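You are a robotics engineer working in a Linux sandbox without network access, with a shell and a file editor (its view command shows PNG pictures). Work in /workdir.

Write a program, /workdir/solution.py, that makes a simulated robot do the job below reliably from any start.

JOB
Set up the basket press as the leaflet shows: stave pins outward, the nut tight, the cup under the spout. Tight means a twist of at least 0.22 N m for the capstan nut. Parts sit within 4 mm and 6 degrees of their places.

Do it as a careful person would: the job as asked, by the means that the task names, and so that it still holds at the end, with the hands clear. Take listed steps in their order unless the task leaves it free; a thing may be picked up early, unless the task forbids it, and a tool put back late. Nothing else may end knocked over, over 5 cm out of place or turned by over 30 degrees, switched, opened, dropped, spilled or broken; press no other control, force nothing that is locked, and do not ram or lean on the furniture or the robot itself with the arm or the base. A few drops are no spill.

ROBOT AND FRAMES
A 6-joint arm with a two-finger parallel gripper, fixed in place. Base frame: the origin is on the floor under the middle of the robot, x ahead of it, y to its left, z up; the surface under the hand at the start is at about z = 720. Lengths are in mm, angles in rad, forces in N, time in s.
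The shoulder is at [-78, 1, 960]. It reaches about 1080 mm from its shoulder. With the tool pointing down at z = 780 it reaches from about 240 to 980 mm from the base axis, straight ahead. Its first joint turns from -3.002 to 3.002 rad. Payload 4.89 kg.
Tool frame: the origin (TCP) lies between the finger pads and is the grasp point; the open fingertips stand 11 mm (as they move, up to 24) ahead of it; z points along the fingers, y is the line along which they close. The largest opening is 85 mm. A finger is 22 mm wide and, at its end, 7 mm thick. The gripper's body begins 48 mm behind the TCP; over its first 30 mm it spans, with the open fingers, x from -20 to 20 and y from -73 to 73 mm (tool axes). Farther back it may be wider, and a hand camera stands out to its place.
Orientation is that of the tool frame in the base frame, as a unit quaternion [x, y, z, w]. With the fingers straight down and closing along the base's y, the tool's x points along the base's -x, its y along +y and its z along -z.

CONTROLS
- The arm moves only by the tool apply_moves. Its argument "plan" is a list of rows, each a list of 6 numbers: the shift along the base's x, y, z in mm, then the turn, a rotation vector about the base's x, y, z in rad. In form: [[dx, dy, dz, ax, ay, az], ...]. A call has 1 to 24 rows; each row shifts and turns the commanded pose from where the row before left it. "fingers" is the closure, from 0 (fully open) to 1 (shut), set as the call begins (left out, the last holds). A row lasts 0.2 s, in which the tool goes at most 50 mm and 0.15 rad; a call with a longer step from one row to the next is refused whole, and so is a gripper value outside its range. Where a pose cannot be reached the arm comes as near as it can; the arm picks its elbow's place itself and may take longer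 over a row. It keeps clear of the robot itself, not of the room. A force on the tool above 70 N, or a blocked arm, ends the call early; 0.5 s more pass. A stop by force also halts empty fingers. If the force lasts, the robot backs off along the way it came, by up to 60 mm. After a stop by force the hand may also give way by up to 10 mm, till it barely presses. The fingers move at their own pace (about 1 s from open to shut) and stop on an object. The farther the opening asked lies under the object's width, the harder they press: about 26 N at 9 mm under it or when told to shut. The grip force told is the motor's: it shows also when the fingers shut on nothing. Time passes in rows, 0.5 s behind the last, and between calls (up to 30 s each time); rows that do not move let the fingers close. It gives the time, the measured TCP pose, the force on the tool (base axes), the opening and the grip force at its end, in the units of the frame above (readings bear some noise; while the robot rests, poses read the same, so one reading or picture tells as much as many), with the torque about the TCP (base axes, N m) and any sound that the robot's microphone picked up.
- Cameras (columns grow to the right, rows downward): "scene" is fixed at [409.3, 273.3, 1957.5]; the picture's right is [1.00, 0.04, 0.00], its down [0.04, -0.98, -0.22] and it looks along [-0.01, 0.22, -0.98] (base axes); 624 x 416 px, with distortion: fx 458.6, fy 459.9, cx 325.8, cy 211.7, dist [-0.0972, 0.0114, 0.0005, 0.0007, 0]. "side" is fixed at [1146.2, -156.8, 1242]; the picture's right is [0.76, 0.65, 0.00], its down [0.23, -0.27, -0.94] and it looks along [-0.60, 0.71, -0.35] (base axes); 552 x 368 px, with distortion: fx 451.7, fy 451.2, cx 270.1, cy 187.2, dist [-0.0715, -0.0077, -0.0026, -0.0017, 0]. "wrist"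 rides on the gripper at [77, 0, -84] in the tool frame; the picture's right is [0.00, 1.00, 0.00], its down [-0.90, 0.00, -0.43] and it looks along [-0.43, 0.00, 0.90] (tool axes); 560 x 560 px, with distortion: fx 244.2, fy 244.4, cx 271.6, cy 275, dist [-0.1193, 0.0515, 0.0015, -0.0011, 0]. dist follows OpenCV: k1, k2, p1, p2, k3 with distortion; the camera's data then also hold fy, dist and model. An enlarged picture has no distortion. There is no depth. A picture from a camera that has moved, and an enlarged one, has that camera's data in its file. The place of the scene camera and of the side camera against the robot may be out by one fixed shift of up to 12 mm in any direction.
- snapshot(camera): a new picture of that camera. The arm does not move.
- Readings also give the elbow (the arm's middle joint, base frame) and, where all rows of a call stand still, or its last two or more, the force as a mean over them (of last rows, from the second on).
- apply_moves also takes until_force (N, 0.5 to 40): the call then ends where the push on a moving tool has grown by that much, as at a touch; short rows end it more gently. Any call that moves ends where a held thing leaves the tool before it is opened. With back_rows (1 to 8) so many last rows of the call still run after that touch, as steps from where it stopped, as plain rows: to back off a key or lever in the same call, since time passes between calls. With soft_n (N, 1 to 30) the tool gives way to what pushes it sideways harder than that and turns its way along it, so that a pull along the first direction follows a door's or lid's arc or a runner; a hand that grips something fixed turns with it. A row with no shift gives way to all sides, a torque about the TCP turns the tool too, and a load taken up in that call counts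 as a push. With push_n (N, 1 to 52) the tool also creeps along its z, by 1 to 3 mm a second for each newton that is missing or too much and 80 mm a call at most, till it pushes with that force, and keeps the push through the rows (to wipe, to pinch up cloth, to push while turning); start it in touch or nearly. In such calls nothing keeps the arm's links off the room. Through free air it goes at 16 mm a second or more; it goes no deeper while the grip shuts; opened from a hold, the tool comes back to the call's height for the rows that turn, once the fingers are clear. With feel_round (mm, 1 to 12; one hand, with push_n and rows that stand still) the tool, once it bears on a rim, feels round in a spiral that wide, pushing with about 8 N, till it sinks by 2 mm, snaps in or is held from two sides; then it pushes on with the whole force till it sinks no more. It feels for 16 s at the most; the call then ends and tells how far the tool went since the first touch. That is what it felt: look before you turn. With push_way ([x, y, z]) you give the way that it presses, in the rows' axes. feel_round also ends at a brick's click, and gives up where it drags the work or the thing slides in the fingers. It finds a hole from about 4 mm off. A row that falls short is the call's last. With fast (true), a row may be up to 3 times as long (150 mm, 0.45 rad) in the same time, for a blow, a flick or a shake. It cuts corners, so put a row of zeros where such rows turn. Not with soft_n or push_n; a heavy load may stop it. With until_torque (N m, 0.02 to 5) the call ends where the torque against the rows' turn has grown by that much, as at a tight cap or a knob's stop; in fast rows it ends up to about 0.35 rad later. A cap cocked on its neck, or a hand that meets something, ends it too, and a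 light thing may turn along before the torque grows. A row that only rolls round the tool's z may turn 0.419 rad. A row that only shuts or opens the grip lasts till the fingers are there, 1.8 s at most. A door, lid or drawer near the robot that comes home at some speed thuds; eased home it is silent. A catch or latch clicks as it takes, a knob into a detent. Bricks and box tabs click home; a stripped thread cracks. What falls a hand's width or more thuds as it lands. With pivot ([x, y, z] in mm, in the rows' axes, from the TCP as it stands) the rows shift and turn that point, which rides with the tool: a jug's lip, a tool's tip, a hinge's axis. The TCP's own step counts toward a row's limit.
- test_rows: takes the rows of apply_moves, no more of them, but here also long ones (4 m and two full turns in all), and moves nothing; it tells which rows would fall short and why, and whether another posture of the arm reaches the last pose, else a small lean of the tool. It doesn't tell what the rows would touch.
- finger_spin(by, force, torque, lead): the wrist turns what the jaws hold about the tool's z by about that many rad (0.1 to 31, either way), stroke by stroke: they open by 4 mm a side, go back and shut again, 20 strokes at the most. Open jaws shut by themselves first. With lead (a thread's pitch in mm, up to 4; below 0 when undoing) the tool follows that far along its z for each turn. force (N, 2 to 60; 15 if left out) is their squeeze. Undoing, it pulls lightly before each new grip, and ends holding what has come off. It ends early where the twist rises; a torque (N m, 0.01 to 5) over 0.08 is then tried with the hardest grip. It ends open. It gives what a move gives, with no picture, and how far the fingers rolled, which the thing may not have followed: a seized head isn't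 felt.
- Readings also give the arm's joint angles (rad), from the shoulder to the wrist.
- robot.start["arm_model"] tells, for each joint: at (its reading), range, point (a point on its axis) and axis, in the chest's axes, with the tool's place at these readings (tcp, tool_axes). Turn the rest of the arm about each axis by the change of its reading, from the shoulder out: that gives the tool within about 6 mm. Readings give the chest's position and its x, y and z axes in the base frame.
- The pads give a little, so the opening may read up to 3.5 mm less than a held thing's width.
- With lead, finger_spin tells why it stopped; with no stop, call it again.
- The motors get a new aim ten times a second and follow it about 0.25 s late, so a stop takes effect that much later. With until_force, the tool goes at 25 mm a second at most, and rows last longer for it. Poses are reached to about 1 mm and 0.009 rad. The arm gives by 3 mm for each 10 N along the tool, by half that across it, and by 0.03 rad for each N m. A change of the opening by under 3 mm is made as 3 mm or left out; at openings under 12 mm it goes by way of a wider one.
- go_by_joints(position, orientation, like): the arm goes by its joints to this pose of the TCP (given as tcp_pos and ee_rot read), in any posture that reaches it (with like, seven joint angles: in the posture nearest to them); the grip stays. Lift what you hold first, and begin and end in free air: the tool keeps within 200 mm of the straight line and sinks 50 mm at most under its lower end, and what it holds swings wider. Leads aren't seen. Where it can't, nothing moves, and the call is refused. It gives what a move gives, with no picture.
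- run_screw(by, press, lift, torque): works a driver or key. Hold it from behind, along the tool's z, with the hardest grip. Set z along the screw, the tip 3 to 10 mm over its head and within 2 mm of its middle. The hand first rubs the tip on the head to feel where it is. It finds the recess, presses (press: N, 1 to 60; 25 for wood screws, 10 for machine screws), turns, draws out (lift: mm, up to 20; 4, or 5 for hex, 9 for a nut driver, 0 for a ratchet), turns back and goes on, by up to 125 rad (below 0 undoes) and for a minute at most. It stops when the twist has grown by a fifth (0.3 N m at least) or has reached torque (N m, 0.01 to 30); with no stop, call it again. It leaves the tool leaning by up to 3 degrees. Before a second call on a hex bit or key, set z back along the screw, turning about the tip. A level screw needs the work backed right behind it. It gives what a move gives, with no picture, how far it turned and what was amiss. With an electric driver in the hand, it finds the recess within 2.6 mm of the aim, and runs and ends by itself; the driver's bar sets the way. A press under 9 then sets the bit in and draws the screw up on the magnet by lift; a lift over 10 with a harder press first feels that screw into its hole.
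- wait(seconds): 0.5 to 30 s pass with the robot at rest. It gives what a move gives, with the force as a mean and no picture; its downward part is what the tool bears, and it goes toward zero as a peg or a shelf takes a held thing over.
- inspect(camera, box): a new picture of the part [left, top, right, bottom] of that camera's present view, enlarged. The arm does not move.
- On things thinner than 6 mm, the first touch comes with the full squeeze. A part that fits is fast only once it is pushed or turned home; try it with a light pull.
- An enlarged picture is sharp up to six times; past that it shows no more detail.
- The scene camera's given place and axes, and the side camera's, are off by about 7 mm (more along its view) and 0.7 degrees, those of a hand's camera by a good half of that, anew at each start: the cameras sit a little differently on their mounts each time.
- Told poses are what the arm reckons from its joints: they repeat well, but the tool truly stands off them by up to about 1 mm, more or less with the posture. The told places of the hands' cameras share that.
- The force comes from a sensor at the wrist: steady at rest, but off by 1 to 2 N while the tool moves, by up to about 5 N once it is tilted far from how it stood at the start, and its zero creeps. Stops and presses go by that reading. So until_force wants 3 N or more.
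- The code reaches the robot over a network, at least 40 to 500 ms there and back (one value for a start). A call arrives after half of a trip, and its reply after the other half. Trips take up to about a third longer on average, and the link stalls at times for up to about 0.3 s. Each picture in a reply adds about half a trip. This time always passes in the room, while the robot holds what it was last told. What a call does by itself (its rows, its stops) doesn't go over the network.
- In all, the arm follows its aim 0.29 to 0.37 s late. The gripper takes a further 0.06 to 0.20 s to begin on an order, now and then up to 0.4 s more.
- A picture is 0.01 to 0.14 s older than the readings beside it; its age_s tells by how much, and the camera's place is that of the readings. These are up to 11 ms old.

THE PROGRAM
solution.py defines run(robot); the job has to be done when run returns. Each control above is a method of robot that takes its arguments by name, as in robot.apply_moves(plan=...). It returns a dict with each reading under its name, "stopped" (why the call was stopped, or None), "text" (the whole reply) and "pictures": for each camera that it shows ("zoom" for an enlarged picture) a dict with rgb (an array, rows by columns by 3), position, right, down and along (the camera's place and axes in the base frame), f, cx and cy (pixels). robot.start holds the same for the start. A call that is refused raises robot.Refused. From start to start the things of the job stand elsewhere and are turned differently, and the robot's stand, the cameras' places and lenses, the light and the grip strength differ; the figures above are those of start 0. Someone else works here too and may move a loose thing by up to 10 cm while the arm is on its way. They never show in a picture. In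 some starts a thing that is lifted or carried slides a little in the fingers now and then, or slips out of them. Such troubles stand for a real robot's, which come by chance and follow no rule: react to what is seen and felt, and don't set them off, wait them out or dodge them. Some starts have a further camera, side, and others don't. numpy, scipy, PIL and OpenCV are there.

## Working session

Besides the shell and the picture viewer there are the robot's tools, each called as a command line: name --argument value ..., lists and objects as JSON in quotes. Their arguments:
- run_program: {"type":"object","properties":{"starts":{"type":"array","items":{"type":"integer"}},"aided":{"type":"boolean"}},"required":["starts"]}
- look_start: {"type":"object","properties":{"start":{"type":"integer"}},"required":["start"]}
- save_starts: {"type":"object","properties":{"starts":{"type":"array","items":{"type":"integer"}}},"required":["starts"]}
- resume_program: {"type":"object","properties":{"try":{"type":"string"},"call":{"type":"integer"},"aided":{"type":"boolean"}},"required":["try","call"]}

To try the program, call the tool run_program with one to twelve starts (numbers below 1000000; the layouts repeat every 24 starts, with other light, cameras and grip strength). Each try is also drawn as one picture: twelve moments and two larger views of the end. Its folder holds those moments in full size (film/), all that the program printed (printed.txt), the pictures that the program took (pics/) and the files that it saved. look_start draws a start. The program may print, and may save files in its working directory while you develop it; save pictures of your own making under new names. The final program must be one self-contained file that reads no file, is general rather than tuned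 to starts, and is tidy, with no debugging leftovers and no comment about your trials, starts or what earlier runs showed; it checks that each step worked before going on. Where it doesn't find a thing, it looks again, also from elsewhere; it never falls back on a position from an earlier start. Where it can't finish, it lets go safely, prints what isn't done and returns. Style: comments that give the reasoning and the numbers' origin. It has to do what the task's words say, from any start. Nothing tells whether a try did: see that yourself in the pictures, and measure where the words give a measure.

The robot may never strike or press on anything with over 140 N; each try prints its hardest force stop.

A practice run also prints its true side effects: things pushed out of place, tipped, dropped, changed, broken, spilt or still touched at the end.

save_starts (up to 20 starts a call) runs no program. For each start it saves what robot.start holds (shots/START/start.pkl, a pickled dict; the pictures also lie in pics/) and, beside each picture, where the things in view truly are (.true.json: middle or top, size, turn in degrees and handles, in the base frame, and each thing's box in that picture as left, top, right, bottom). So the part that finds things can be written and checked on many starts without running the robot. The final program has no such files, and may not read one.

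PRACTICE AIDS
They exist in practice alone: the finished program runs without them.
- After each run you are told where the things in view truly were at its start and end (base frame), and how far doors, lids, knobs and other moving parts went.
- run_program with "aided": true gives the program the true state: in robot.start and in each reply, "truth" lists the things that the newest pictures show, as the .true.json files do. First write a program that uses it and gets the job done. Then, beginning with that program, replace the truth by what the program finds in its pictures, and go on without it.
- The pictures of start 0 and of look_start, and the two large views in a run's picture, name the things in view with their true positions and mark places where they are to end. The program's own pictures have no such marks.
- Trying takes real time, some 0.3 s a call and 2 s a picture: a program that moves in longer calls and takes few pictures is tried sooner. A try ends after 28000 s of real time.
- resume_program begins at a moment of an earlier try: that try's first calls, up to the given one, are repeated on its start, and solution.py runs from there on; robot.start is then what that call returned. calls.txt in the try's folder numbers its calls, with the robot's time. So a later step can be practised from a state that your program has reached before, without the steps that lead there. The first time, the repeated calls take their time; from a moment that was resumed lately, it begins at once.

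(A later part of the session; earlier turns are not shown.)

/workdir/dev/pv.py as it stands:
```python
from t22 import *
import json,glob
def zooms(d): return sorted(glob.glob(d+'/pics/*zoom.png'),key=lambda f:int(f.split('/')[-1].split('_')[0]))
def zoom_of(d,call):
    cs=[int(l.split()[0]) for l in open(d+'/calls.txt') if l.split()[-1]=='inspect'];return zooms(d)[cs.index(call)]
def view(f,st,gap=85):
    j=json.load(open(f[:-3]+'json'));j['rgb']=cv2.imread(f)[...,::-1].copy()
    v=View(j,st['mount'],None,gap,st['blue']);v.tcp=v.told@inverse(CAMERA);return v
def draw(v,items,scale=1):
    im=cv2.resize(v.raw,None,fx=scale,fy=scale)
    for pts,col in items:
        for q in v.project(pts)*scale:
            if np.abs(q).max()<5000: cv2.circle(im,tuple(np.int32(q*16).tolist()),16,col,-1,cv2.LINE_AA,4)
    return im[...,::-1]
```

run_program --starts '[73,74,75,76,77,78,79,80]'

```text
start 73: the program ran to its end; ended at 1645 s after 834 calls; force stops 0; side effects: none; picture: runs/045_start73/film.png
truly, at the start (base frame, mm): press stave middle [89.0, 603.0, 769.0], turned -135.0 degrees; press stave middle [-210.0, 740.0, 769.0], turned -179.0 degrees; press stave middle [336.0, 867.0, 769.0], turned -129.0 degrees; press stave middle [-48.0, 587.0, 769.0], turned -82.0 degrees; press stave middle [225.0, 501.0, 769.0], turned -5.0 degrees; press stave middle [-162.0, 879.0, 769.0], turned -11.0 degrees; press stave middle [-202.0, 675.0, 769.0], turned -44.0 degrees; press stave middle [142.0, 896.0, 769.0], turned -141.0 degrees; press stave middle [183.0, 629.0, 769.0], turned -4.0 degrees; press stave middle [474.0, 877.0, 769.0], turned -179.0 degrees; steel hoop middle [740.0, 730.0, 729.0], turned 178.0 degrees; pulp bag middle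 [181.0, 716.0, 745.0], turned -92.0 degrees; half plate middle [568.0, 544.0, 734.0], turned 166.0 degrees; pressing block middle [54.0, 513.0, 735.0], turned -113.0 degrees; pulp bag middle [239.0, 564.0, 745.0], turned 170.0 degrees; half plate middle [776.0, 574.0, 734.0], turned -7.0 degrees
truly, at the end (base frame, mm): press stave middle [397.0, 732.0, 841.0], turned -72.0 degrees; press stave middle [262.0, 731.0, 841.0], turned 72.0 degrees; press stave middle [288.0, 653.0, 841.0], turned 144.0 degrees; press stave middle [330.0, 639.0, 841.0], turned -180.0 degrees; press stave middle [263.0, 689.0, 841.0], turned 108.0 degrees; press stave middle [372.0, 767.0, 841.0], turned -36.0 degrees; press stave middle [289.0, 768.0, 841.0], turned 36.0 degrees; press stave middle [397.0, 688.0, 841.0], turned -108.0 degrees; press stave middle [330.0, 780.0, 841.0], turned 0.0 degrees; press stave middle [372.0, 653.0, 841.0], turned -144.0 degrees; steel hoop middle [330.0, 709.0, 873.0], turned 0.0 degrees; pulp bag middle [330.0, 743.0, 835.0], turned 1.0 degrees; half plate middle [330.0, 678.0, 874.0], turned -180.0 degrees; pressing block middle [307.0, 708.0, 903.0], turned 0.0 degrees; pulp bag middle [331.0, 677.0, 835.0], turned -179.0 degrees; half plate middle [331.0, 742.0, 874.0], turned 0.0 degrees
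Trying again: the plate isn't between the fingers as planned.
The press is set up.

start 74: the program ran to its end; ended at 1527 s after 847 calls; force stops 0; side effects: none; picture: runs/045_start74/film.png
truly, at the start (base frame, mm): press stave middle [641.0, 273.0, 769.0], turned -10.0 degrees; press stave middle [491.0, 202.0, 769.0], turned 119.0 degrees; press stave middle [846.0, 458.0, 769.0], turned -105.0 degrees; press stave middle [743.0, 103.0, 769.0], turned -148.0 degrees; press stave middle [834.0, 15.0, 769.0], turned 132.0 degrees; press stave middle [889.0, 472.0, 769.0], turned 96.0 degrees; press stave middle [882.0, 130.0, 769.0], turned -22.0 degrees; press stave middle [572.0, 395.0, 769.0], turned -166.0 degrees; press stave middle [856.0, -40.0, 769.0], turned -120.0 degrees; press stave middle [519.0, 107.0, 769.0], turned 9.0 degrees; steel hoop middle [918.0, -391.0, 729.0], turned -85.0 degrees; pulp bag middle [588.0, 486.0, 745.0], turned -100.0 degrees; half plate middle [746.0, -413.0, 734.0], turned -85.0 degrees; pressing block middle [614.0, 124.0, 735.0], turned 90.0 degrees; pulp bag middle [565.0, 220.0, 745.0], turned 101.0 degrees; half plate middle [608.0, -336.0, 734.0], turned 64.0 degrees
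truly, at the end (base frame, mm): press stave middle [653.0, 12.0, 841.0], turned 54.0 degrees; press stave middle [732.0, -96.0, 841.0], turned -162.0 degrees; press stave middle [653.0, -71.0, 841.0], turned 126.0 degrees; press stave middle [732.0, 37.0, 841.0], turned -18.0 degrees; press stave middle [640.0, -30.0, 841.0], turned 90.0 degrees; press stave middle [688.0, -96.0, 841.0], turned 162.0 degrees; press stave middle [780.0, -29.0, 841.0], turned -90.0 degrees; press stave middle [768.0, 12.0, 841.0], turned -54.0 degrees; press stave middle [689.0, 38.0, 841.0], turned 18.0 degrees; press stave middle [767.0, -71.0, 841.0], turned -126.0 degrees; steel hoop middle [711.0, -30.0, 873.0], turned -90.0 degrees; pulp bag middle [676.0, -29.0, 835.0], turned 90.0 degrees; half plate middle [677.0, -30.0, 874.0], turned 89.0 degrees; pressing block middle [708.0, -7.0, 903.0], turned 91.0 degrees; pulp bag middle [744.0, -30.0, 835.0], turned -90.0 degrees; half plate middle [743.0, -28.0, 874.0], turned -90.0 degrees
Trying again: the bag has moved since it was seen.
Trying again: the block isn't between the fingers as planned.
The press is set up.

start 75: the program ran to its end; ended at 1510 s after 806 calls; force stops 0; side effects: none; picture: runs/045_start75/film.png
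truly, at the start (base frame, mm): press stave middle [438.0, 362.0, 769.0], turned -51.0 degrees; press stave middle [514.0, 41.0, 769.0], turned -39.0 degrees; press stave middle [570.0, 169.0, 769.0], turned 147.0 degrees; press stave middle [726.0, 229.0, 769.0], turned -57.0 degrees; press stave middle [824.0, 251.0, 769.0], turned -25.0 degrees; press stave middle [612.0, 136.0, 769.0], turned 160.0 degrees; press stave middle [629.0, 505.0, 769.0], turned 146.0 degrees; press stave middle [810.0, 339.0, 769.0], turned 159.0 degrees; press stave middle [394.0, 422.0, 769.0], turned 30.0 degrees; press stave middle [748.0, 299.0, 769.0], turned -100.0 degrees; steel hoop middle [1036.0, -90.0, 729.0], turned 126.0 degrees; pulp bag middle [411.0, 262.0, 745.0], turned 65.0 degrees; half plate middle [814.0, -173.0, 734.0], turned -39.0 degrees; pressing block middle [584.0, 44.0, 735.0], turned -47.0 degrees; pulp bag middle [501.0, 148.0, 745.0], turned -54.0 degrees; half plate middle [953.0, -297.0, 734.0], turned -69.0 degrees
truly, at the end (base frame, mm): press stave middle [781.0, 162.0, 841.0], turned -9.0 degrees; press stave middle [721.0, 42.0, 841.0], turned 135.0 degrees; press stave middle [834.0, 60.0, 841.0], turned -117.0 degrees; press stave middle [708.0, 124.0, 841.0], turned 63.0 degrees; press stave middle [821.0, 141.0, 841.0], turned -45.0 degrees; press stave middle [802.0, 29.0, 841.0], turned -153.0 degrees; press stave middle [759.0, 22.0, 841.0], turned 171.0 degrees; press stave middle [701.0, 81.0, 841.0], turned 99.0 degrees; press stave middle [739.0, 155.0, 841.0], turned 27.0 degrees; press stave middle [840.0, 103.0, 841.0], turned -81.0 degrees; steel hoop middle [771.0, 92.0, 873.0], turned 135.0 degrees; pulp bag middle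 [792.0, 117.0, 835.0], turned -45.0 degrees; half plate middle [748.0, 68.0, 874.0], turned 135.0 degrees; pressing block middle [785.0, 77.0, 903.0], turned -44.0 degrees; pulp bag middle [746.0, 70.0, 835.0], turned 134.0 degrees; half plate middle [794.0, 115.0, 874.0], turned -45.0 degrees
Trying again: the bag isn't between the fingers as planned.
Trying again: the stave isn't seen in its place.
The press is set up.

start 76: the program ran to its end; ended at 2973 s after 1476 calls; force stops 0; side effects: none; picture: runs/045_start76/film.png
truly, at the start (base frame, mm): press stave middle [1.0, 861.0, 769.0], turned -145.0 degrees; press stave middle [-161.0, 502.0, 769.0], turned 46.0 degrees; press stave middle [-137.0, 754.0, 769.0], turned -176.0 degrees; press stave middle [67.0, 812.0, 769.0], turned 38.0 degrees; press stave middle [213.0, 480.0, 769.0], turned 116.0 degrees; press stave middle [-89.0, 856.0, 769.0], turned -167.0 degrees; press stave middle [-34.0, 563.0, 769.0], turned -63.0 degrees; press stave middle [-102.0, 542.0, 769.0], turned -138.0 degrees; press stave middle [208.0, 825.0, 769.0], turned -123.0 degrees; press stave middle [150.0, 661.0, 769.0], turned -175.0 degrees; steel hoop middle [711.0, 807.0, 729.0], turned 40.0 degrees; pulp bag middle [6.0, 486.0, 745.0], turned -10.0 degrees; half plate middle [512.0, 509.0, 734.0], turned 72.0 degrees; pressing block middle [125.0, 483.0, 735.0], turned 153.0 degrees; pulp bag middle [269.0, 503.0, 745.0], turned -90.0 degrees; half plate middle [773.0, 618.0, 734.0], turned -179.0 degrees
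truly, at the end (base frame, mm): press stave middle [281.0, 590.0, 841.0], turned -180.0 degrees; press stave middle [321.0, 717.0, 841.0], turned -36.0 degrees; press stave middle [213.0, 682.0, 841.0], turned 72.0 degrees; press stave middle [239.0, 603.0, 841.0], turned 144.0 degrees; press stave middle [239.0, 717.0, 841.0], turned 36.0 degrees; press stave middle [347.0, 681.0, 841.0], turned -72.0 degrees; press stave middle [213.0, 638.0, 841.0], turned 107.0 degrees; press stave middle [322.0, 603.0, 841.0], turned -143.0 degrees; press stave middle [280.0, 730.0, 841.0], turned 0.0 degrees; press stave middle [347.0, 638.0, 841.0], turned -108.0 degrees; steel hoop middle [279.0, 659.0, 873.0], turned 180.0 degrees; pulp bag middle [280.0, 693.0, 835.0], turned 0.0 degrees; half plate middle [282.0, 693.0, 874.0], turned 0.0 degrees; pressing block middle [259.0, 659.0, 903.0], turned -178.0 degrees; pulp bag middle [279.0, 627.0, 835.0], turned 180.0 degrees; half plate middle [281.0, 627.0, 874.0], turned 180.0 degrees
Trying again: the bag has moved since it was seen.
Trying again: the stave has left the fingers.
Trying again: the block has left the fingers.
Trying again: the block has left the fingers.
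Trying again: the block has left the fingers.
The press is set up.

start 77: the program ran to its end; ended at 1480 s after 817 calls; force stops 0; side effects: none; picture: runs/045_start77/film.png
truly, at the start (base frame, mm): press stave middle [200.0, 458.0, 769.0], turned 168.0 degrees; press stave middle [431.0, 628.0, 769.0], turned -149.0 degrees; press stave middle [135.0, 541.0, 769.0], turned 89.0 degrees; press stave middle [455.0, 194.0, 769.0], turned 138.0 degrees; press stave middle [377.0, 337.0, 769.0], turned -151.0 degrees; press stave middle [527.0, 383.0, 769.0], turned -101.0 degrees; press stave middle [378.0, 600.0, 769.0], turned 156.0 degrees; press stave middle [322.0, 607.0, 769.0], turned -139.0 degrees; press stave middle [541.0, 606.0, 769.0], turned 141.0 degrees; press stave middle [687.0, 380.0, 769.0], turned -15.0 degrees; steel hoop middle [977.0, 68.0, 729.0], turned -179.0 degrees; pulp bag middle [288.0, 378.0, 745.0], turned 70.0 degrees; half plate middle [653.0, -43.0, 734.0], turned 175.0 degrees; pressing block middle [511.0, 137.0, 735.0], turned -111.0 degrees; pulp bag middle [429.0, 279.0, 745.0], turned -130.0 degrees; half plate middle [782.0, -124.0, 734.0], turned 6.0 degrees
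truly, at the end (base frame, mm): press stave middle [641.0, 303.0, 841.0], turned -9.0 degrees; press stave middle [579.0, 183.0, 841.0], turned 135.0 degrees; press stave middle [699.0, 245.0, 841.0], turned -81.0 degrees; press stave middle [692.0, 201.0, 841.0], turned -116.0 degrees; press stave middle [661.0, 171.0, 841.0], turned -153.0 degrees; press stave middle [679.0, 284.0, 841.0], turned -45.0 degrees; press stave middle [566.0, 265.0, 841.0], turned 63.0 degrees; press stave middle [560.0, 222.0, 841.0], turned 99.0 degrees; press stave middle [618.0, 163.0, 841.0], turned 171.0 degrees; press stave middle [597.0, 296.0, 841.0], turned 27.0 degrees; steel hoop middle [629.0, 233.0, 873.0], turned 135.0 degrees; pulp bag middle [653.0, 258.0, 835.0], turned -44.0 degrees; half plate middle [654.0, 256.0, 874.0], turned -45.0 degrees; pressing block middle [614.0, 248.0, 903.0], turned -44.0 degrees; pulp bag middle [606.0, 211.0, 835.0], turned 135.0 degrees; half plate middle [608.0, 208.0, 874.0], turned 135.0 degrees
The press is set up.

start 78: the program ran to its end; ended at 1960 s after 916 calls; force stops 0; side effects: none; picture: runs/045_start78/film.png
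truly, at the start (base frame, mm): press stave middle [495.0, 447.0, 769.0], turned 101.0 degrees; press stave middle [547.0, 163.0, 769.0], turned 126.0 degrees; press stave middle [707.0, 183.0, 769.0], turned 2.0 degrees; press stave middle [604.0, -175.0, 769.0], turned 176.0 degrees; press stave middle [798.0, 119.0, 769.0], turned -140.0 degrees; press stave middle [405.0, 443.0, 769.0], turned 41.0 degrees; press stave middle [345.0, 78.0, 769.0], turned 11.0 degrees; press stave middle [795.0, 33.0, 769.0], turned 157.0 degrees; press stave middle [614.0, 134.0, 769.0], turned 17.0 degrees; press stave middle [523.0, 496.0, 769.0], turned 144.0 degrees; steel hoop middle [980.0, -205.0, 729.0], turned -87.0 degrees; pulp bag middle [289.0, 242.0, 745.0], turned -61.0 degrees; half plate middle [735.0, -323.0, 734.0], turned -43.0 degrees; pressing block middle [510.0, -95.0, 735.0], turned -72.0 degrees; pulp bag middle [426.0, 28.0, 745.0], turned 78.0 degrees; half plate middle [883.0, -368.0, 734.0], turned 121.0 degrees
truly, at the end (base frame, mm): press stave middle [697.0, -76.0, 841.0], turned -153.0 degrees; press stave middle [714.0, 36.0, 841.0], turned -45.0 degrees; press stave middle [633.0, 49.0, 841.0], turned 27.0 degrees; press stave middle [727.0, -46.0, 841.0], turned -117.0 degrees; press stave middle [735.0, -4.0, 841.0], turned -81.0 degrees; press stave middle [676.0, 55.0, 841.0], turned -9.0 degrees; press stave middle [602.0, 18.0, 841.0], turned 63.0 degrees; press stave middle [654.0, -84.0, 841.0], turned 170.0 degrees; press stave middle [595.0, -25.0, 841.0], turned 99.0 degrees; press stave middle [615.0, -64.0, 841.0], turned 135.0 degrees; steel hoop middle [663.0, -13.0, 873.0], turned 135.0 degrees; pulp bag middle [687.0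, 9.0, 835.0], turned -47.0 degrees; half plate middle [642.0, -39.0, 874.0], turned 135.0 degrees; pressing block middle [649.0, 1.0, 903.0], turned 135.0 degrees; pulp bag middle [641.0, -38.0, 835.0], turned 135.0 degrees; half plate middle [689.0, 8.0, 874.0], turned -46.0 degrees
Trying again: the stave has left the fingers.
Trying again: the plate isn't between the fingers as planned.
The press is set up.

start 79: the program ran to its end; ended at 2128 s after 953 calls; force stops 0; side effects: none; picture: runs/045_start79/film.png
truly, at the start (base frame, mm): press stave middle [664.0, -6.0, 769.0], turned -133.0 degrees; press stave middle [739.0, -242.0, 769.0], turned 119.0 degrees; press stave middle [867.0, 26.0, 769.0], turned -138.0 degrees; press stave middle [715.0, -86.0, 769.0], turned -67.0 degrees; press stave middle [733.0, -457.0, 769.0], turned -24.0 degrees; press stave middle [984.0, 35.0, 769.0], turned -85.0 degrees; press stave middle [1003.0, -239.0, 769.0], turned 7.0 degrees; press stave middle [785.0, -379.0, 769.0], turned -37.0 degrees; press stave middle [671.0, -163.0, 769.0], turned -71.0 degrees; press stave middle [1082.0, -235.0, 769.0], turned -121.0 degrees; steel hoop middle [265.0, -668.0, 729.0], turned 31.0 degrees; pulp bag middle [825.0, 147.0, 745.0], turned -142.0 degrees; half plate middle [310.0, -426.0, 734.0], turned -161.0 degrees; pressing block middle [496.0, -179.0, 735.0], turned 9.0 degrees; pulp bag middle [584.0, -105.0, 745.0], turned -173.0 degrees; half plate middle [163.0, -508.0, 734.0], turned -11.0 degrees
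truly, at the end (base frame, mm): press stave middle [654.0, -248.0, 841.0], turned -27.0 degrees; press stave middle [572.0, -262.0, 841.0], turned 45.0 degrees; press stave middle [685.0, -279.0, 841.0], turned -62.0 degrees; press stave middle [672.0, -361.0, 841.0], turned -135.0 degrees; press stave middle [692.0, -323.0, 841.0], turned -99.0 degrees; press stave middle [560.0, -343.0, 841.0], turned 117.0 degrees; press stave middle [611.0, -242.0, 841.0], turned 8.0 degrees; press stave middle [590.0, -374.0, 841.0], turned 153.0 degrees; press stave middle [553.0, -300.0, 841.0], turned 81.0 degrees; press stave middle [633.0, -381.0, 841.0], turned -171.0 degrees; steel hoop middle [622.0, -311.0, 873.0], turned 45.0 degrees; pulp bag middle [646.0, -334.0, 835.0], turned -135.0 degrees; half plate middle [646.0, -334.0, 874.0], turned -135.0 degrees; pressing block middle [607.0, -329.0, 903.0], turned 46.0 degrees; pulp bag middle [598.0, -289.0, 835.0], turned 46.0 degrees; half plate middle [599.0, -289.0, 874.0], turned 45.0 degrees
Trying again: the stave needs another grip.
Trying again: the stave has left the fingers.
Trying again: the stave has left the fingers.
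Trying again: the block has left the fingers.
The press is set up.

start 80: the program ran to its end; ended at 2009 s after 1053 calls; force stops 0; side effects: none; picture: runs/045_start80/film.png
truly, at the start (base frame, mm): press stave middle [699.0, -52.0, 769.0], turned 125.0 degrees; press stave middle [706.0, -212.0, 769.0], turned -72.0 degrees; press stave middle [658.0, -204.0, 769.0], turned -76.0 degrees; press stave middle [419.0, -1.0, 769.0], turned -12.0 degrees; press stave middle [361.0, 31.0, 769.0], turned -2.0 degrees; press stave middle [854.0, 10.0, 769.0], turned -166.0 degrees; press stave middle [507.0, -182.0, 769.0], turned 154.0 degrees; press stave middle [562.0, -193.0, 769.0], turned 152.0 degrees; press stave middle [367.0, 108.0, 769.0], turned -130.0 degrees; press stave middle [718.0, -325.0, 769.0], turned -26.0 degrees; steel hoop middle [651.0, -681.0, 729.0], turned 92.0 degrees; pulp bag middle [549.0, 213.0, 745.0], turned -26.0 degrees; half plate middle [451.0, -627.0, 734.0], turned 142.0 degrees; pressing block middle [396.0, -469.0, 735.0], turned -83.0 degrees; pulp bag middle [388.0, -154.0, 745.0], turned 104.0 degrees; half plate middle [467.0, -837.0, 734.0], turned 47.0 degrees
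truly, at the end (base frame, mm): press stave middle [630.0, -330.0, 841.0], turned -90.0 degrees; press stave middle [538.0, -397.0, 841.0], turned 162.0 degrees; press stave middle [582.0, -263.0, 841.0], turned -18.0 degrees; press stave middle [582.0, -397.0, 841.0], turned -162.0 degrees; press stave middle [617.0, -288.0, 841.0], turned -54.0 degrees; press stave middle [489.0, -329.0, 841.0], turned 90.0 degrees; press stave middle [503.0, -372.0, 841.0], turned 126.0 degrees; press stave middle [538.0, -263.0, 841.0], turned 18.0 degrees; press stave middle [503.0, -288.0, 841.0], turned 54.0 degrees; press stave middle [617.0, -372.0, 841.0], turned -126.0 degrees; steel hoop middle [561.0, -331.0, 873.0], turned 90.0 degrees; pulp bag middle [592.0, -329.0, 835.0], turned -90.0 degrees; half plate middle [592.0, -330.0, 874.0], turned -90.0 degrees; pressing block middle [560.0, -352.0, 903.0], turned -89.0 degrees; pulp bag middle [527.0, -330.0, 835.0], turned 89.0 degrees; half plate middle [528.0, -330.0, 874.0], turned 90.0 degrees
Trying again: the stave has left the fingers.
Trying again: the stave has left the fingers.
Trying again: the stave has slid too far in the fingers.
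Trying again: the stave has left the fingers.
Trying again: the hoop has left the fingers.
The press is set up.
```

```bash
cd /workdir/dev; diff ../solution.py clean_044.py && echo same; python3 ends.py ../runs/045_start*; ls ../runs | tail -10; cat ends.py
```

```text
same
044_start71
044_start72
045_start73
045_start74
045_start75
045_start76
045_start77
045_start78
045_start79
045_start80
from pv import *
ims=[]
for d in sys.argv[1:]:
    z=zooms(d)
    for f in (z[-8],z[-1]):
        im=cv2.resize(cv2.imread(f),(330,330),interpolation=cv2.INTER_AREA);cv2.putText(im,d[-11:],(4,16),0,.55,(0,255,255),2);ims.append(im)
while len(ims)%4: ims.append(ims[0]*0)
cv2.imwrite('/tmp/m.png',np.vstack([np.hstack(ims[i:i+4]) for i in range(0,len(ims),4)]))
```

View /tmp/m.png

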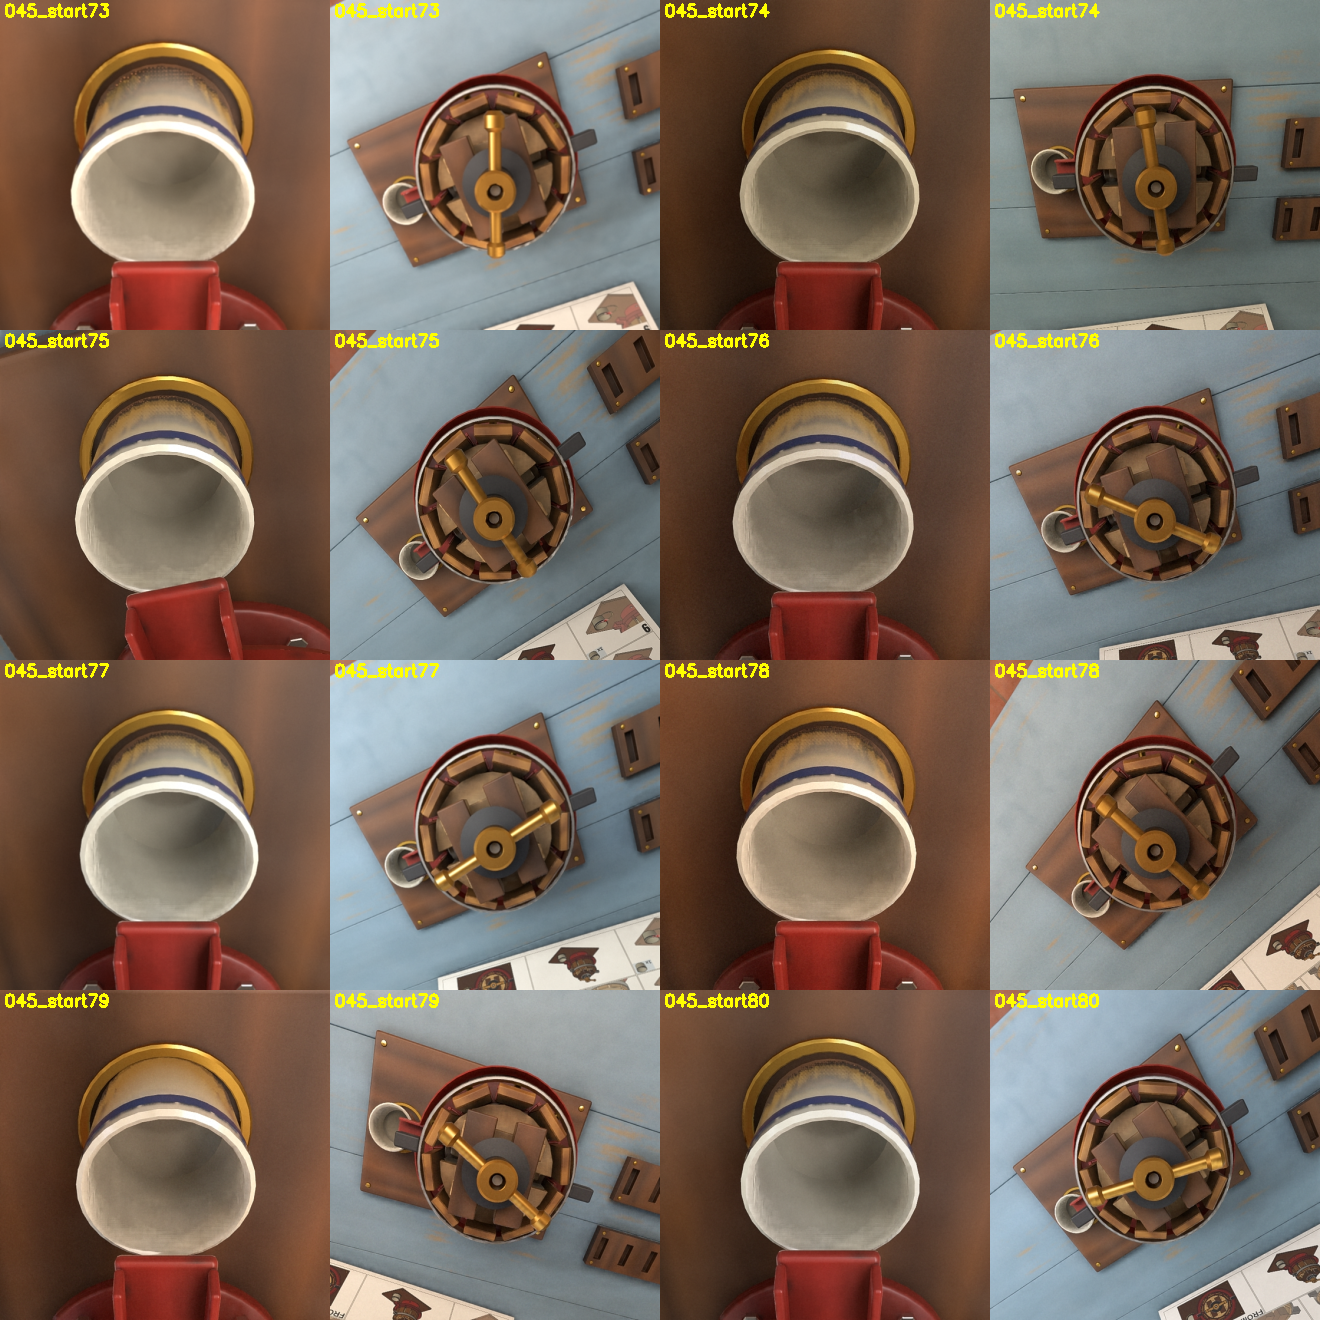

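run_program --starts '[81,82,83,84,85,86,87,88]'

```text
start 81: the program ran to its end; ended at 1395 s after 767 calls; force stops 0; side effects: none; picture: runs/046_start81/film.png
truly, at the start (base frame, mm): press stave middle [491.0, 295.0, 769.0], turned 48.0 degrees; press stave middle [554.0, 421.0, 769.0], turned -63.0 degrees; press stave middle [341.0, 622.0, 769.0], turned -15.0 degrees; press stave middle [729.0, 321.0, 769.0], turned 94.0 degrees; press stave middle [249.0, 339.0, 769.0], turned -101.0 degrees; press stave middle [388.0, 449.0, 769.0], turned 120.0 degrees; press stave middle [256.0, 252.0, 769.0], turned 71.0 degrees; press stave middle [296.0, 223.0, 769.0], turned 135.0 degrees; press stave middle [240.0, 454.0, 769.0], turned -176.0 degrees; press stave middle [516.0, 487.0, 769.0], turned 171.0 degrees; steel hoop middle [948.0, 32.0, 729.0], turned 60.0 degrees; pulp bag middle [130.0, 414.0, 745.0], turned 136.0 degrees; half plate middle [630.0, -84.0, 734.0], turned 132.0 degrees; pressing block middle [404.0, 113.0, 735.0], turned -118.0 degrees; pulp bag middle [366.0, 279.0, 745.0], turned 101.0 degrees; half plate middle [886.0, -204.0, 734.0], turned -84.0 degrees
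truly, at the end (base frame, mm): press stave middle [544.0, 148.0, 841.0], turned 135.0 degrees; press stave middle [626.0, 136.0, 841.0], turned -153.0 degrees; press stave middle [562.0, 260.0, 841.0], turned 27.0 degrees; press stave middle [582.0, 128.0, 841.0], turned 171.0 degrees; press stave middle [605.0, 267.0, 841.0], turned -8.0 degrees; press stave middle [524.0, 187.0, 841.0], turned 99.0 degrees; press stave middle [531.0, 231.0, 841.0], turned 63.0 degrees; press stave middle [664.0, 209.0, 841.0], turned -81.0 degrees; press stave middle [656.0, 166.0, 841.0], turned -117.0 degrees; press stave middle [643.0, 248.0, 841.0], turned -45.0 degrees; steel hoop middle [594.0, 197.0, 873.0], turned 135.0 degrees; pulp bag middle [617.0, 222.0, 835.0], turned -46.0 degrees; half plate middle [571.0, 176.0, 874.0], turned 134.0 degrees; pressing block middle [577.0, 214.0, 903.0], turned 135.0 degrees; pulp bag middle [571.0, 175.0, 835.0], turned 135.0 degrees; half plate middle [617.0, 221.0, 874.0], turned -45.0 degrees
The press is set up.

start 82: the program ran to its end; ended at 2110 s after 1087 calls; force stops 0; side effects: none; picture: runs/046_start82/film.png
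truly, at the start (base frame, mm): press stave middle [804.0, 393.0, 769.0], turned -6.0 degrees; press stave middle [698.0, 520.0, 769.0], turned -17.0 degrees; press stave middle [408.0, 385.0, 769.0], turned 133.0 degrees; press stave middle [654.0, 243.0, 769.0], turned 168.0 degrees; press stave middle [349.0, 375.0, 769.0], turned 31.0 degrees; press stave middle [515.0, 600.0, 769.0], turned 126.0 degrees; press stave middle [786.0, 328.0, 769.0], turned 171.0 degrees; press stave middle [590.0, 232.0, 769.0], turned 112.0 degrees; press stave middle [867.0, 254.0, 769.0], turned -86.0 degrees; press stave middle [550.0, 208.0, 769.0], turned -39.0 degrees; steel hoop middle [1092.0, -138.0, 729.0], turned -21.0 degrees; pulp bag middle [440.0, 296.0, 745.0], turned 60.0 degrees; half plate middle [956.0, 4.0, 734.0], turned 56.0 degrees; pressing block middle [601.0, 71.0, 735.0], turned 4.0 degrees; pulp bag middle [512.0, 168.0, 745.0], turned -45.0 degrees; half plate middle [971.0, -264.0, 734.0], turned 112.0 degrees
truly, at the end (base frame, mm): press stave middle [722.0, 113.0, 841.0], turned 135.0 degrees; press stave middle [840.0, 173.0, 841.0], turned -81.0 degrees; press stave middle [833.0, 130.0, 841.0], turned -117.0 degrees; press stave middle [803.0, 99.0, 841.0], turned -153.0 degrees; press stave middle [701.0, 152.0, 841.0], turned 98.0 degrees; press stave middle [739.0, 225.0, 841.0], turned 27.0 degrees; press stave middle [760.0, 93.0, 841.0], turned 171.0 degrees; press stave middle [821.0, 212.0, 841.0], turned -45.0 degrees; press stave middle [708.0, 194.0, 841.0], turned 63.0 degrees; press stave middle [782.0, 233.0, 841.0], turned -9.0 degrees; steel hoop middle [771.0, 161.0, 873.0], turned 135.0 degrees; pulp bag middle [748.0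, 140.0, 835.0], turned 134.0 degrees; half plate middle [748.0, 141.0, 874.0], turned 135.0 degrees; pressing block middle [754.0, 179.0, 903.0], turned 135.0 degrees; pulp bag middle [793.0, 187.0, 835.0], turned -45.0 degrees; half plate middle [795.0, 184.0, 874.0], turned -45.0 degrees
Trying again: the stave has left the fingers.
Trying again: the stave isn't where it was.
Trying again: the stave has left the fingers.
Trying again: the stave has slid too far in the fingers.
The press is set up.

start 83: the program ran to its end; ended at 1414 s after 794 calls; force stops 0; side effects: none; picture: runs/046_start83/film.png
truly, at the start (base frame, mm): press stave middle [348.0, 628.0, 769.0], turned -46.0 degrees; press stave middle [736.0, 358.0, 769.0], turned 166.0 degrees; press stave middle [381.0, 491.0, 769.0], turned -163.0 degrees; press stave middle [666.0, 397.0, 769.0], turned -48.0 degrees; press stave middle [603.0, 347.0, 769.0], turned 3.0 degrees; press stave middle [556.0, 290.0, 769.0], turned 55.0 degrees; press stave middle [225.0, 383.0, 769.0], turned -172.0 degrees; press stave middle [520.0, 86.0, 769.0], turned -13.0 degrees; press stave middle [596.0, 591.0, 769.0], turned -47.0 degrees; press stave middle [528.0, 652.0, 769.0], turned -39.0 degrees; steel hoop middle [1023.0, -143.0, 729.0], turned 135.0 degrees; pulp bag middle [307.0, 359.0, 745.0], turned -145.0 degrees; half plate middle [739.0, -78.0, 734.0], turned -50.0 degrees; pressing block middle [446.0, 168.0, 735.0], turned 78.0 degrees; pulp bag middle [481.0, 250.0, 745.0], turned 135.0 degrees; half plate middle [841.0, -192.0, 734.0], turned 83.0 degrees
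truly, at the end (base frame, mm): press stave middle [595.0, 187.0, 841.0], turned 99.0 degrees; press stave middle [633.0, 261.0, 841.0], turned 27.0 degrees; press stave middle [734.0, 209.0, 841.0], turned -81.0 degrees; press stave middle [714.0, 248.0, 841.0], turned -45.0 degrees; press stave middle [602.0, 230.0, 841.0], turned 63.0 degrees; press stave middle [675.0, 268.0, 841.0], turned -9.0 degrees; press stave middle [727.0, 166.0, 841.0], turned -117.0 degrees; press stave middle [615.0, 148.0, 841.0], turned 135.0 degrees; press stave middle [697.0, 136.0, 841.0], turned -153.0 degrees; press stave middle [654.0, 128.0, 841.0], turned 171.0 degrees; steel hoop middle [666.0, 198.0, 873.0], turned -45.0 degrees; pulp bag middle [641.0, 175.0, 835.0], turned 134.0 degrees; half plate middle [688.0, 221.0, 874.0], turned -45.0 degrees; pressing block middle [680.0, 181.0, 903.0], turned 134.0 degrees; pulp bag middle [687.0, 221.0, 835.0], turned -44.0 degrees; half plate middle [642.0, 175.0, 874.0], turned 135.0 degrees
Trying again: the stave isn't seen in its place.
The press is set up.

start 84: the program ran to its end; ended at 1866 s after 935 calls; force stops 0; side effects: none; picture: runs/046_start84/film.png
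truly, at the start (base frame, mm): press stave middle [470.0, 77.0, 769.0], turned -165.0 degrees; press stave middle [392.0, 446.0, 769.0], turned -94.0 degrees; press stave middle [677.0, 427.0, 769.0], turned -126.0 degrees; press stave middle [357.0, 280.0, 769.0], turned -1.0 degrees; press stave middle [437.0, 626.0, 769.0], turned 120.0 degrees; press stave middle [496.0, 428.0, 769.0], turned -44.0 degrees; press stave middle [468.0, 529.0, 769.0], turned -150.0 degrees; press stave middle [333.0, 527.0, 769.0], turned 77.0 degrees; press stave middle [753.0, 328.0, 769.0], turned 159.0 degrees; press stave middle [400.0, 581.0, 769.0], turned -32.0 degrees; steel hoop middle [1075.0, -103.0, 729.0], turned -139.0 degrees; pulp bag middle [304.0, 388.0, 745.0], turned -124.0 degrees; half plate middle [960.0, 92.0, 734.0], turned -67.0 degrees; pressing block middle [440.0, 254.0, 735.0], turned 168.0 degrees; pulp bag middle [529.0, 202.0, 745.0], turned -143.0 degrees; half plate middle [873.0, -252.0, 734.0], turned 52.0 degrees
truly, at the end (base frame, mm): press stave middle [637.0, 194.0, 841.0], turned 63.0 degrees; press stave middle [763.0, 131.0, 841.0], turned -117.0 degrees; press stave middle [630.0, 152.0, 841.0], turned 99.0 degrees; press stave middle [650.0, 113.0, 841.0], turned 135.0 degrees; press stave middle [732.0, 100.0, 841.0], turned -153.0 degrees; press stave middle [668.0, 225.0, 841.0], turned 27.0 degrees; press stave middle [689.0, 93.0, 841.0], turned 171.0 degrees; press stave middle [750.0, 212.0, 841.0], turned -45.0 degrees; press stave middle [712.0, 233.0, 841.0], turned -9.0 degrees; press stave middle [769.0, 173.0, 841.0], turned -81.0 degrees; steel hoop middle [698.0, 163.0, 873.0], turned 135.0 degrees; pulp bag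 middle [677.0, 139.0, 835.0], turned 135.0 degrees; half plate middle [724.0, 185.0, 874.0], turned -45.0 degrees; pressing block middle [717.0, 147.0, 903.0], turned -45.0 degrees; pulp bag middle [724.0, 185.0, 835.0], turned -45.0 degrees; half plate middle [678.0, 139.0, 874.0], turned 136.0 degrees
Trying again: the bag isn't seen in its place.
Trying again: the disc has left the fingers.
Trying again: the cup isn't between the fingers as planned.
The press is set up.

start 85: the program ran to its end; ended at 1479 s after 874 calls; force stops 0; side effects: none; picture: runs/046_start85/film.png
truly, at the start (base frame, mm): press stave middle [425.0, -52.0, 769.0], turned 118.0 degrees; press stave middle [589.0, 129.0, 769.0], turned -149.0 degrees; press stave middle [874.0, -59.0, 769.0], turned -21.0 degrees; press stave middle [416.0, -363.0, 769.0], turned 119.0 degrees; press stave middle [536.0, -40.0, 769.0], turned 175.0 degrees; press stave middle [625.0, -201.0, 769.0], turned 124.0 degrees; press stave middle [446.0, 149.0, 769.0], turned -21.0 degrees; press stave middle [474.0, -63.0, 769.0], turned 176.0 degrees; press stave middle [784.0, 157.0, 769.0], turned -17.0 degrees; press stave middle [772.0, -321.0, 769.0], turned 124.0 degrees; steel hoop middle [601.0, -819.0, 729.0], turned -67.0 degrees; pulp bag middle [486.0, 46.0, 745.0], turned 171.0 degrees; half plate middle [486.0, -618.0, 734.0], turned -124.0 degrees; pressing block middle [432.0, -252.0, 735.0], turned -1.0 degrees; pulp bag middle [475.0, -147.0, 745.0], turned -16.0 degrees; half plate middle [435.0, -783.0, 734.0], turned 103.0 degrees
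truly, at the end (base frame, mm): press stave middle [632.0, -396.0, 841.0], turned -162.0 degrees; press stave middle [681.0, -330.0, 841.0], turned -90.0 degrees; press stave middle [588.0, -263.0, 841.0], turned 18.0 degrees; press stave middle [540.0, -330.0, 841.0], turned 90.0 degrees; press stave middle [588.0, -397.0, 841.0], turned 162.0 degrees; press stave middle [553.0, -371.0, 841.0], turned 126.0 degrees; press stave middle [553.0, -288.0, 841.0], turned 54.0 degrees; press stave middle [667.0, -289.0, 841.0], turned -54.0 degrees; press stave middle [632.0, -263.0, 841.0], turned -18.0 degrees; press stave middle [668.0, -371.0, 841.0], turned -126.0 degrees; steel hoop middle [610.0, -329.0, 873.0], turned -90.0 degrees; pulp bag middle [578.0, -328.0, 835.0], turned 90.0 degrees; half plate middle [576.0, -330.0, 874.0], turned 90.0 degrees; pressing block middle [611.0, -351.0, 903.0], turned 92.0 degrees; pulp bag middle [643.0, -328.0, 835.0], turned -90.0 degrees; half plate middle [643.0, -328.0, 874.0], turned -90.0 degrees
Trying again: the hoop isn't between the fingers as planned.
Trying again: the block isn't seen in its place.
The press is set up.

start 86: the program ran to its end; ended at 1660 s after 852 calls; force stops 0; side effects: none; picture: runs/046_start86/film.png
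truly, at the start (base frame, mm): press stave middle [224.0, 477.0, 769.0], turned 11.0 degrees; press stave middle [338.0, 554.0, 769.0], turned 175.0 degrees; press stave middle [310.0, 385.0, 769.0], turned -128.0 degrees; press stave middle [568.0, 132.0, 769.0], turned 135.0 degrees; press stave middle [797.0, 303.0, 769.0], turned 69.0 degrees; press stave middle [429.0, 678.0, 769.0], turned -9.0 degrees; press stave middle [484.0, 606.0, 769.0], turned 92.0 degrees; press stave middle [265.0, 320.0, 769.0], turned -76.0 degrees; press stave middle [688.0, 389.0, 769.0], turned -39.0 degrees; press stave middle [605.0, 459.0, 769.0], turned -99.0 degrees; steel hoop middle [1020.0, 33.0, 729.0], turned 79.0 degrees; pulp bag middle [150.0, 456.0, 745.0], turned 140.0 degrees; half plate middle [737.0, -63.0, 734.0], turned 119.0 degrees; pressing block middle [472.0, 154.0, 735.0], turned 7.0 degrees; pulp bag middle [378.0, 293.0, 745.0], turned -28.0 degrees; half plate middle [879.0, -179.0, 734.0], turned -123.0 degrees
truly, at the end (base frame, mm): press stave middle [560.0, 222.0, 841.0], turned 99.0 degrees; press stave middle [699.0, 244.0, 841.0], turned -81.0 degrees; press stave middle [641.0, 303.0, 841.0], turned -9.0 degrees; press stave middle [619.0, 163.0, 841.0], turned 171.0 degrees; press stave middle [567.0, 265.0, 841.0], turned 63.0 degrees; press stave middle [662.0, 171.0, 841.0], turned -153.0 degrees; press stave middle [679.0, 283.0, 841.0], turned -45.0 degrees; press stave middle [692.0, 201.0, 841.0], turned -117.0 degrees; press stave middle [598.0, 296.0, 841.0], turned 27.0 degrees; press stave middle [579.0, 183.0, 841.0], turned 135.0 degrees; steel hoop middle [630.0, 234.0, 873.0], turned -45.0 degrees; pulp bag middle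 [654.0, 257.0, 835.0], turned -45.0 degrees; half plate middle [653.0, 255.0, 874.0], turned -44.0 degrees; pressing block middle [646.0, 218.0, 903.0], turned -44.0 degrees; pulp bag middle [608.0, 211.0, 835.0], turned 135.0 degrees; half plate middle [607.0, 210.0, 874.0], turned 135.0 degrees
Trying again: the stave isn't where it was.
The press is set up.

start 87: the program ran to its end; ended at 1506 s after 774 calls; force stops 0; side effects: none; picture: runs/046_start87/film.png
truly, at the start (base frame, mm): press stave middle [716.0, 77.0, 769.0], turned -58.0 degrees; press stave middle [853.0, -241.0, 769.0], turned -32.0 degrees; press stave middle [456.0, -137.0, 769.0], turned 76.0 degrees; press stave middle [611.0, -499.0, 769.0], turned 158.0 degrees; press stave middle [581.0, -541.0, 769.0], turned -20.0 degrees; press stave middle [657.0, -249.0, 769.0], turned 163.0 degrees; press stave middle [817.0, -131.0, 769.0], turned 43.0 degrees; press stave middle [679.0, -387.0, 769.0], turned -163.0 degrees; press stave middle [678.0, -459.0, 769.0], turned 53.0 degrees; press stave middle [385.0, -245.0, 769.0], turned 124.0 degrees; steel hoop middle [301.0, -626.0, 729.0], turned -128.0 degrees; pulp bag middle [629.0, -23.0, 745.0], turned -63.0 degrees; half plate middle [208.0, -469.0, 734.0], turned -146.0 degrees; pressing block middle [597.0, -156.0, 735.0], turned -42.0 degrees; pulp bag middle [528.0, -91.0, 745.0], turned 145.0 degrees; half plate middle [50.0, -635.0, 734.0], turned -40.0 degrees
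truly, at the end (base frame, mm): press stave middle [531.0, -431.0, 841.0], turned -135.0 degrees; press stave middle [492.0, -452.0, 841.0], turned -171.0 degrees; press stave middle [449.0, -444.0, 841.0], turned 153.0 degrees; press stave middle [431.0, -332.0, 841.0], turned 45.0 degrees; press stave middle [418.0, -414.0, 841.0], turned 117.0 degrees; press stave middle [411.0, -371.0, 841.0], turned 81.0 degrees; press stave middle [470.0, -312.0, 841.0], turned 9.0 degrees; press stave middle [543.0, -350.0, 841.0], turned -63.0 degrees; press stave middle [551.0, -393.0, 841.0], turned -99.0 degrees; press stave middle [513.0, -320.0, 841.0], turned -28.0 degrees; steel hoop middle [480.0, -382.0, 873.0], turned -135.0 degrees; pulp bag middle [505.0, -404.0, 835.0], turned -134.0 degrees; half plate middle [458.0, -358.0, 874.0], turned 45.0 degrees; pressing block middle [465.0, -397.0, 903.0], turned 45.0 degrees; pulp bag middle [458.0, -359.0, 835.0], turned 45.0 degrees; half plate middle [504.0, -405.0, 874.0], turned -135.0 degrees
Trying again: the nut isn't between the fingers as planned.
The press is set up.

start 88: the program ran to its end; ended at 1526 s after 809 calls; force stops 0; side effects: none; picture: runs/046_start88/film.png
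truly, at the start (base frame, mm): press stave middle [500.0, 646.0, 769.0], turned -1.0 degrees; press stave middle [452.0, 749.0, 769.0], turned 48.0 degrees; press stave middle [507.0, 395.0, 769.0], turned -28.0 degrees; press stave middle [434.0, 411.0, 769.0], turned 37.0 degrees; press stave middle [731.0, 605.0, 769.0], turned -102.0 degrees; press stave middle [808.0, 520.0, 769.0], turned -53.0 degrees; press stave middle [541.0, 681.0, 769.0], turned -95.0 degrees; press stave middle [611.0, 510.0, 769.0], turned 91.0 degrees; press stave middle [465.0, 469.0, 769.0], turned -138.0 degrees; press stave middle [406.0, 489.0, 769.0], turned 144.0 degrees; steel hoop middle [1108.0, 77.0, 729.0], turned 91.0 degrees; pulp bag middle [292.0, 617.0, 745.0], turned 51.0 degrees; half plate middle [882.0, 25.0, 734.0], turned 169.0 degrees; pressing block middle [678.0, 191.0, 735.0], turned 91.0 degrees; pulp bag middle [573.0, 326.0, 745.0], turned -139.0 degrees; half plate middle [1037.0, -143.0, 734.0], turned 12.0 degrees
truly, at the end (base frame, mm): press stave middle [820.0, 354.0, 841.0], turned -45.0 degrees; press stave middle [708.0, 335.0, 841.0], turned 63.0 degrees; press stave middle [760.0, 234.0, 841.0], turned 171.0 degrees; press stave middle [738.0, 367.0, 841.0], turned 27.0 degrees; press stave middle [721.0, 254.0, 841.0], turned 135.0 degrees; press stave middle [782.0, 373.0, 841.0], turned -9.0 degrees; press stave middle [803.0, 241.0, 841.0], turned -153.0 degrees; press stave middle [841.0, 315.0, 841.0], turned -81.0 degrees; press stave middle [833.0, 272.0, 841.0], turned -117.0 degrees; press stave middle [701.0, 293.0, 841.0], turned 99.0 degrees; steel hoop middle [771.0, 303.0, 873.0], turned 135.0 degrees; pulp bag middle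 [748.0, 281.0, 835.0], turned 134.0 degrees; half plate middle [748.0, 281.0, 874.0], turned 135.0 degrees; pressing block middle [754.0, 319.0, 903.0], turned 135.0 degrees; pulp bag middle [794.0, 328.0, 835.0], turned -44.0 degrees; half plate middle [794.0, 327.0, 874.0], turned -45.0 degrees
The press is set up.
```

```bash
cd /workdir/dev; diff ../solution.py clean_044.py && echo same; python3 ends.py ../runs/046_start*; cat t47.py; ls ../runs/046_start81; head -c 1500 ../runs/046_start81/printed.txt; tail -30 ../runs/046_start81/calls.txt | cut -c1-250
```

```text
same
from t22 import *
import glob,re,ast
for f in sorted(glob.glob('../runs/03[0-9]*/log.txt')+glob.glob('../runs/04*/log.txt')):
    L=open(f).read().split('\n');l=[x for x in L if 'FINAL' in x]
    if not l: continue
    st=sorted(glob.glob(f[:-7]+'state_*final.pkl'))[-1];B=load(st);out=[]
    fin=ast.literal_eval(l[-1][l[-1].index('[('):]);seated=[t for t in B.things if t.slot is not None and t.kind in('block','hoop','cup')]
    for (k,d),t in zip(fin,seated):
        v=t.slot[:3,:3]@d[:3];out.append('%s %4.1f %4.1f %4.1f'%(k[0],*v))
        if k=='cup':
            o=(inverse(B.press)@t.frame)[:3,3]-t.slot[:3,3];out.append('(close %4.1f %4.1f)'%tuple(o[:2]))
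    print(f[8:-8].ljust(12),' | '.join(out))
calls.txt
film
film.png
pics
printed.txt
solution.py
The press is set up.
738 1342.5 s apply_moves
739 1348.2 s apply_moves
740 1348.4 s inspect
741 1349.8 s apply_moves
742 1353.1 s apply_moves
743 1354.1 s apply_moves
744 1354.3 s inspect
745 1354.5 s inspect
746 1355.6 s apply_moves
747 1356.8 s apply_moves
748 1358.4 s apply_moves
749 1360.2 s apply_moves
750 1362.0 s apply_moves
751 1363.5 s apply_moves
752 1363.6 s inspect
753 1369.4 s apply_moves
754 1374.4 s apply_moves
755 1374.6 s inspect
756 1377.5 s apply_moves
757 1377.7 s inspect
758 1380.6 s apply_moves
759 1380.7 s inspect
760 1383.6 s apply_moves
761 1383.8 s inspect
762 1386.7 s apply_moves
763 1386.8 s inspect
764 1389.7 s apply_moves
765 1389.9 s inspect
766 1395.2 s apply_moves
767 1395.3 s inspect
```

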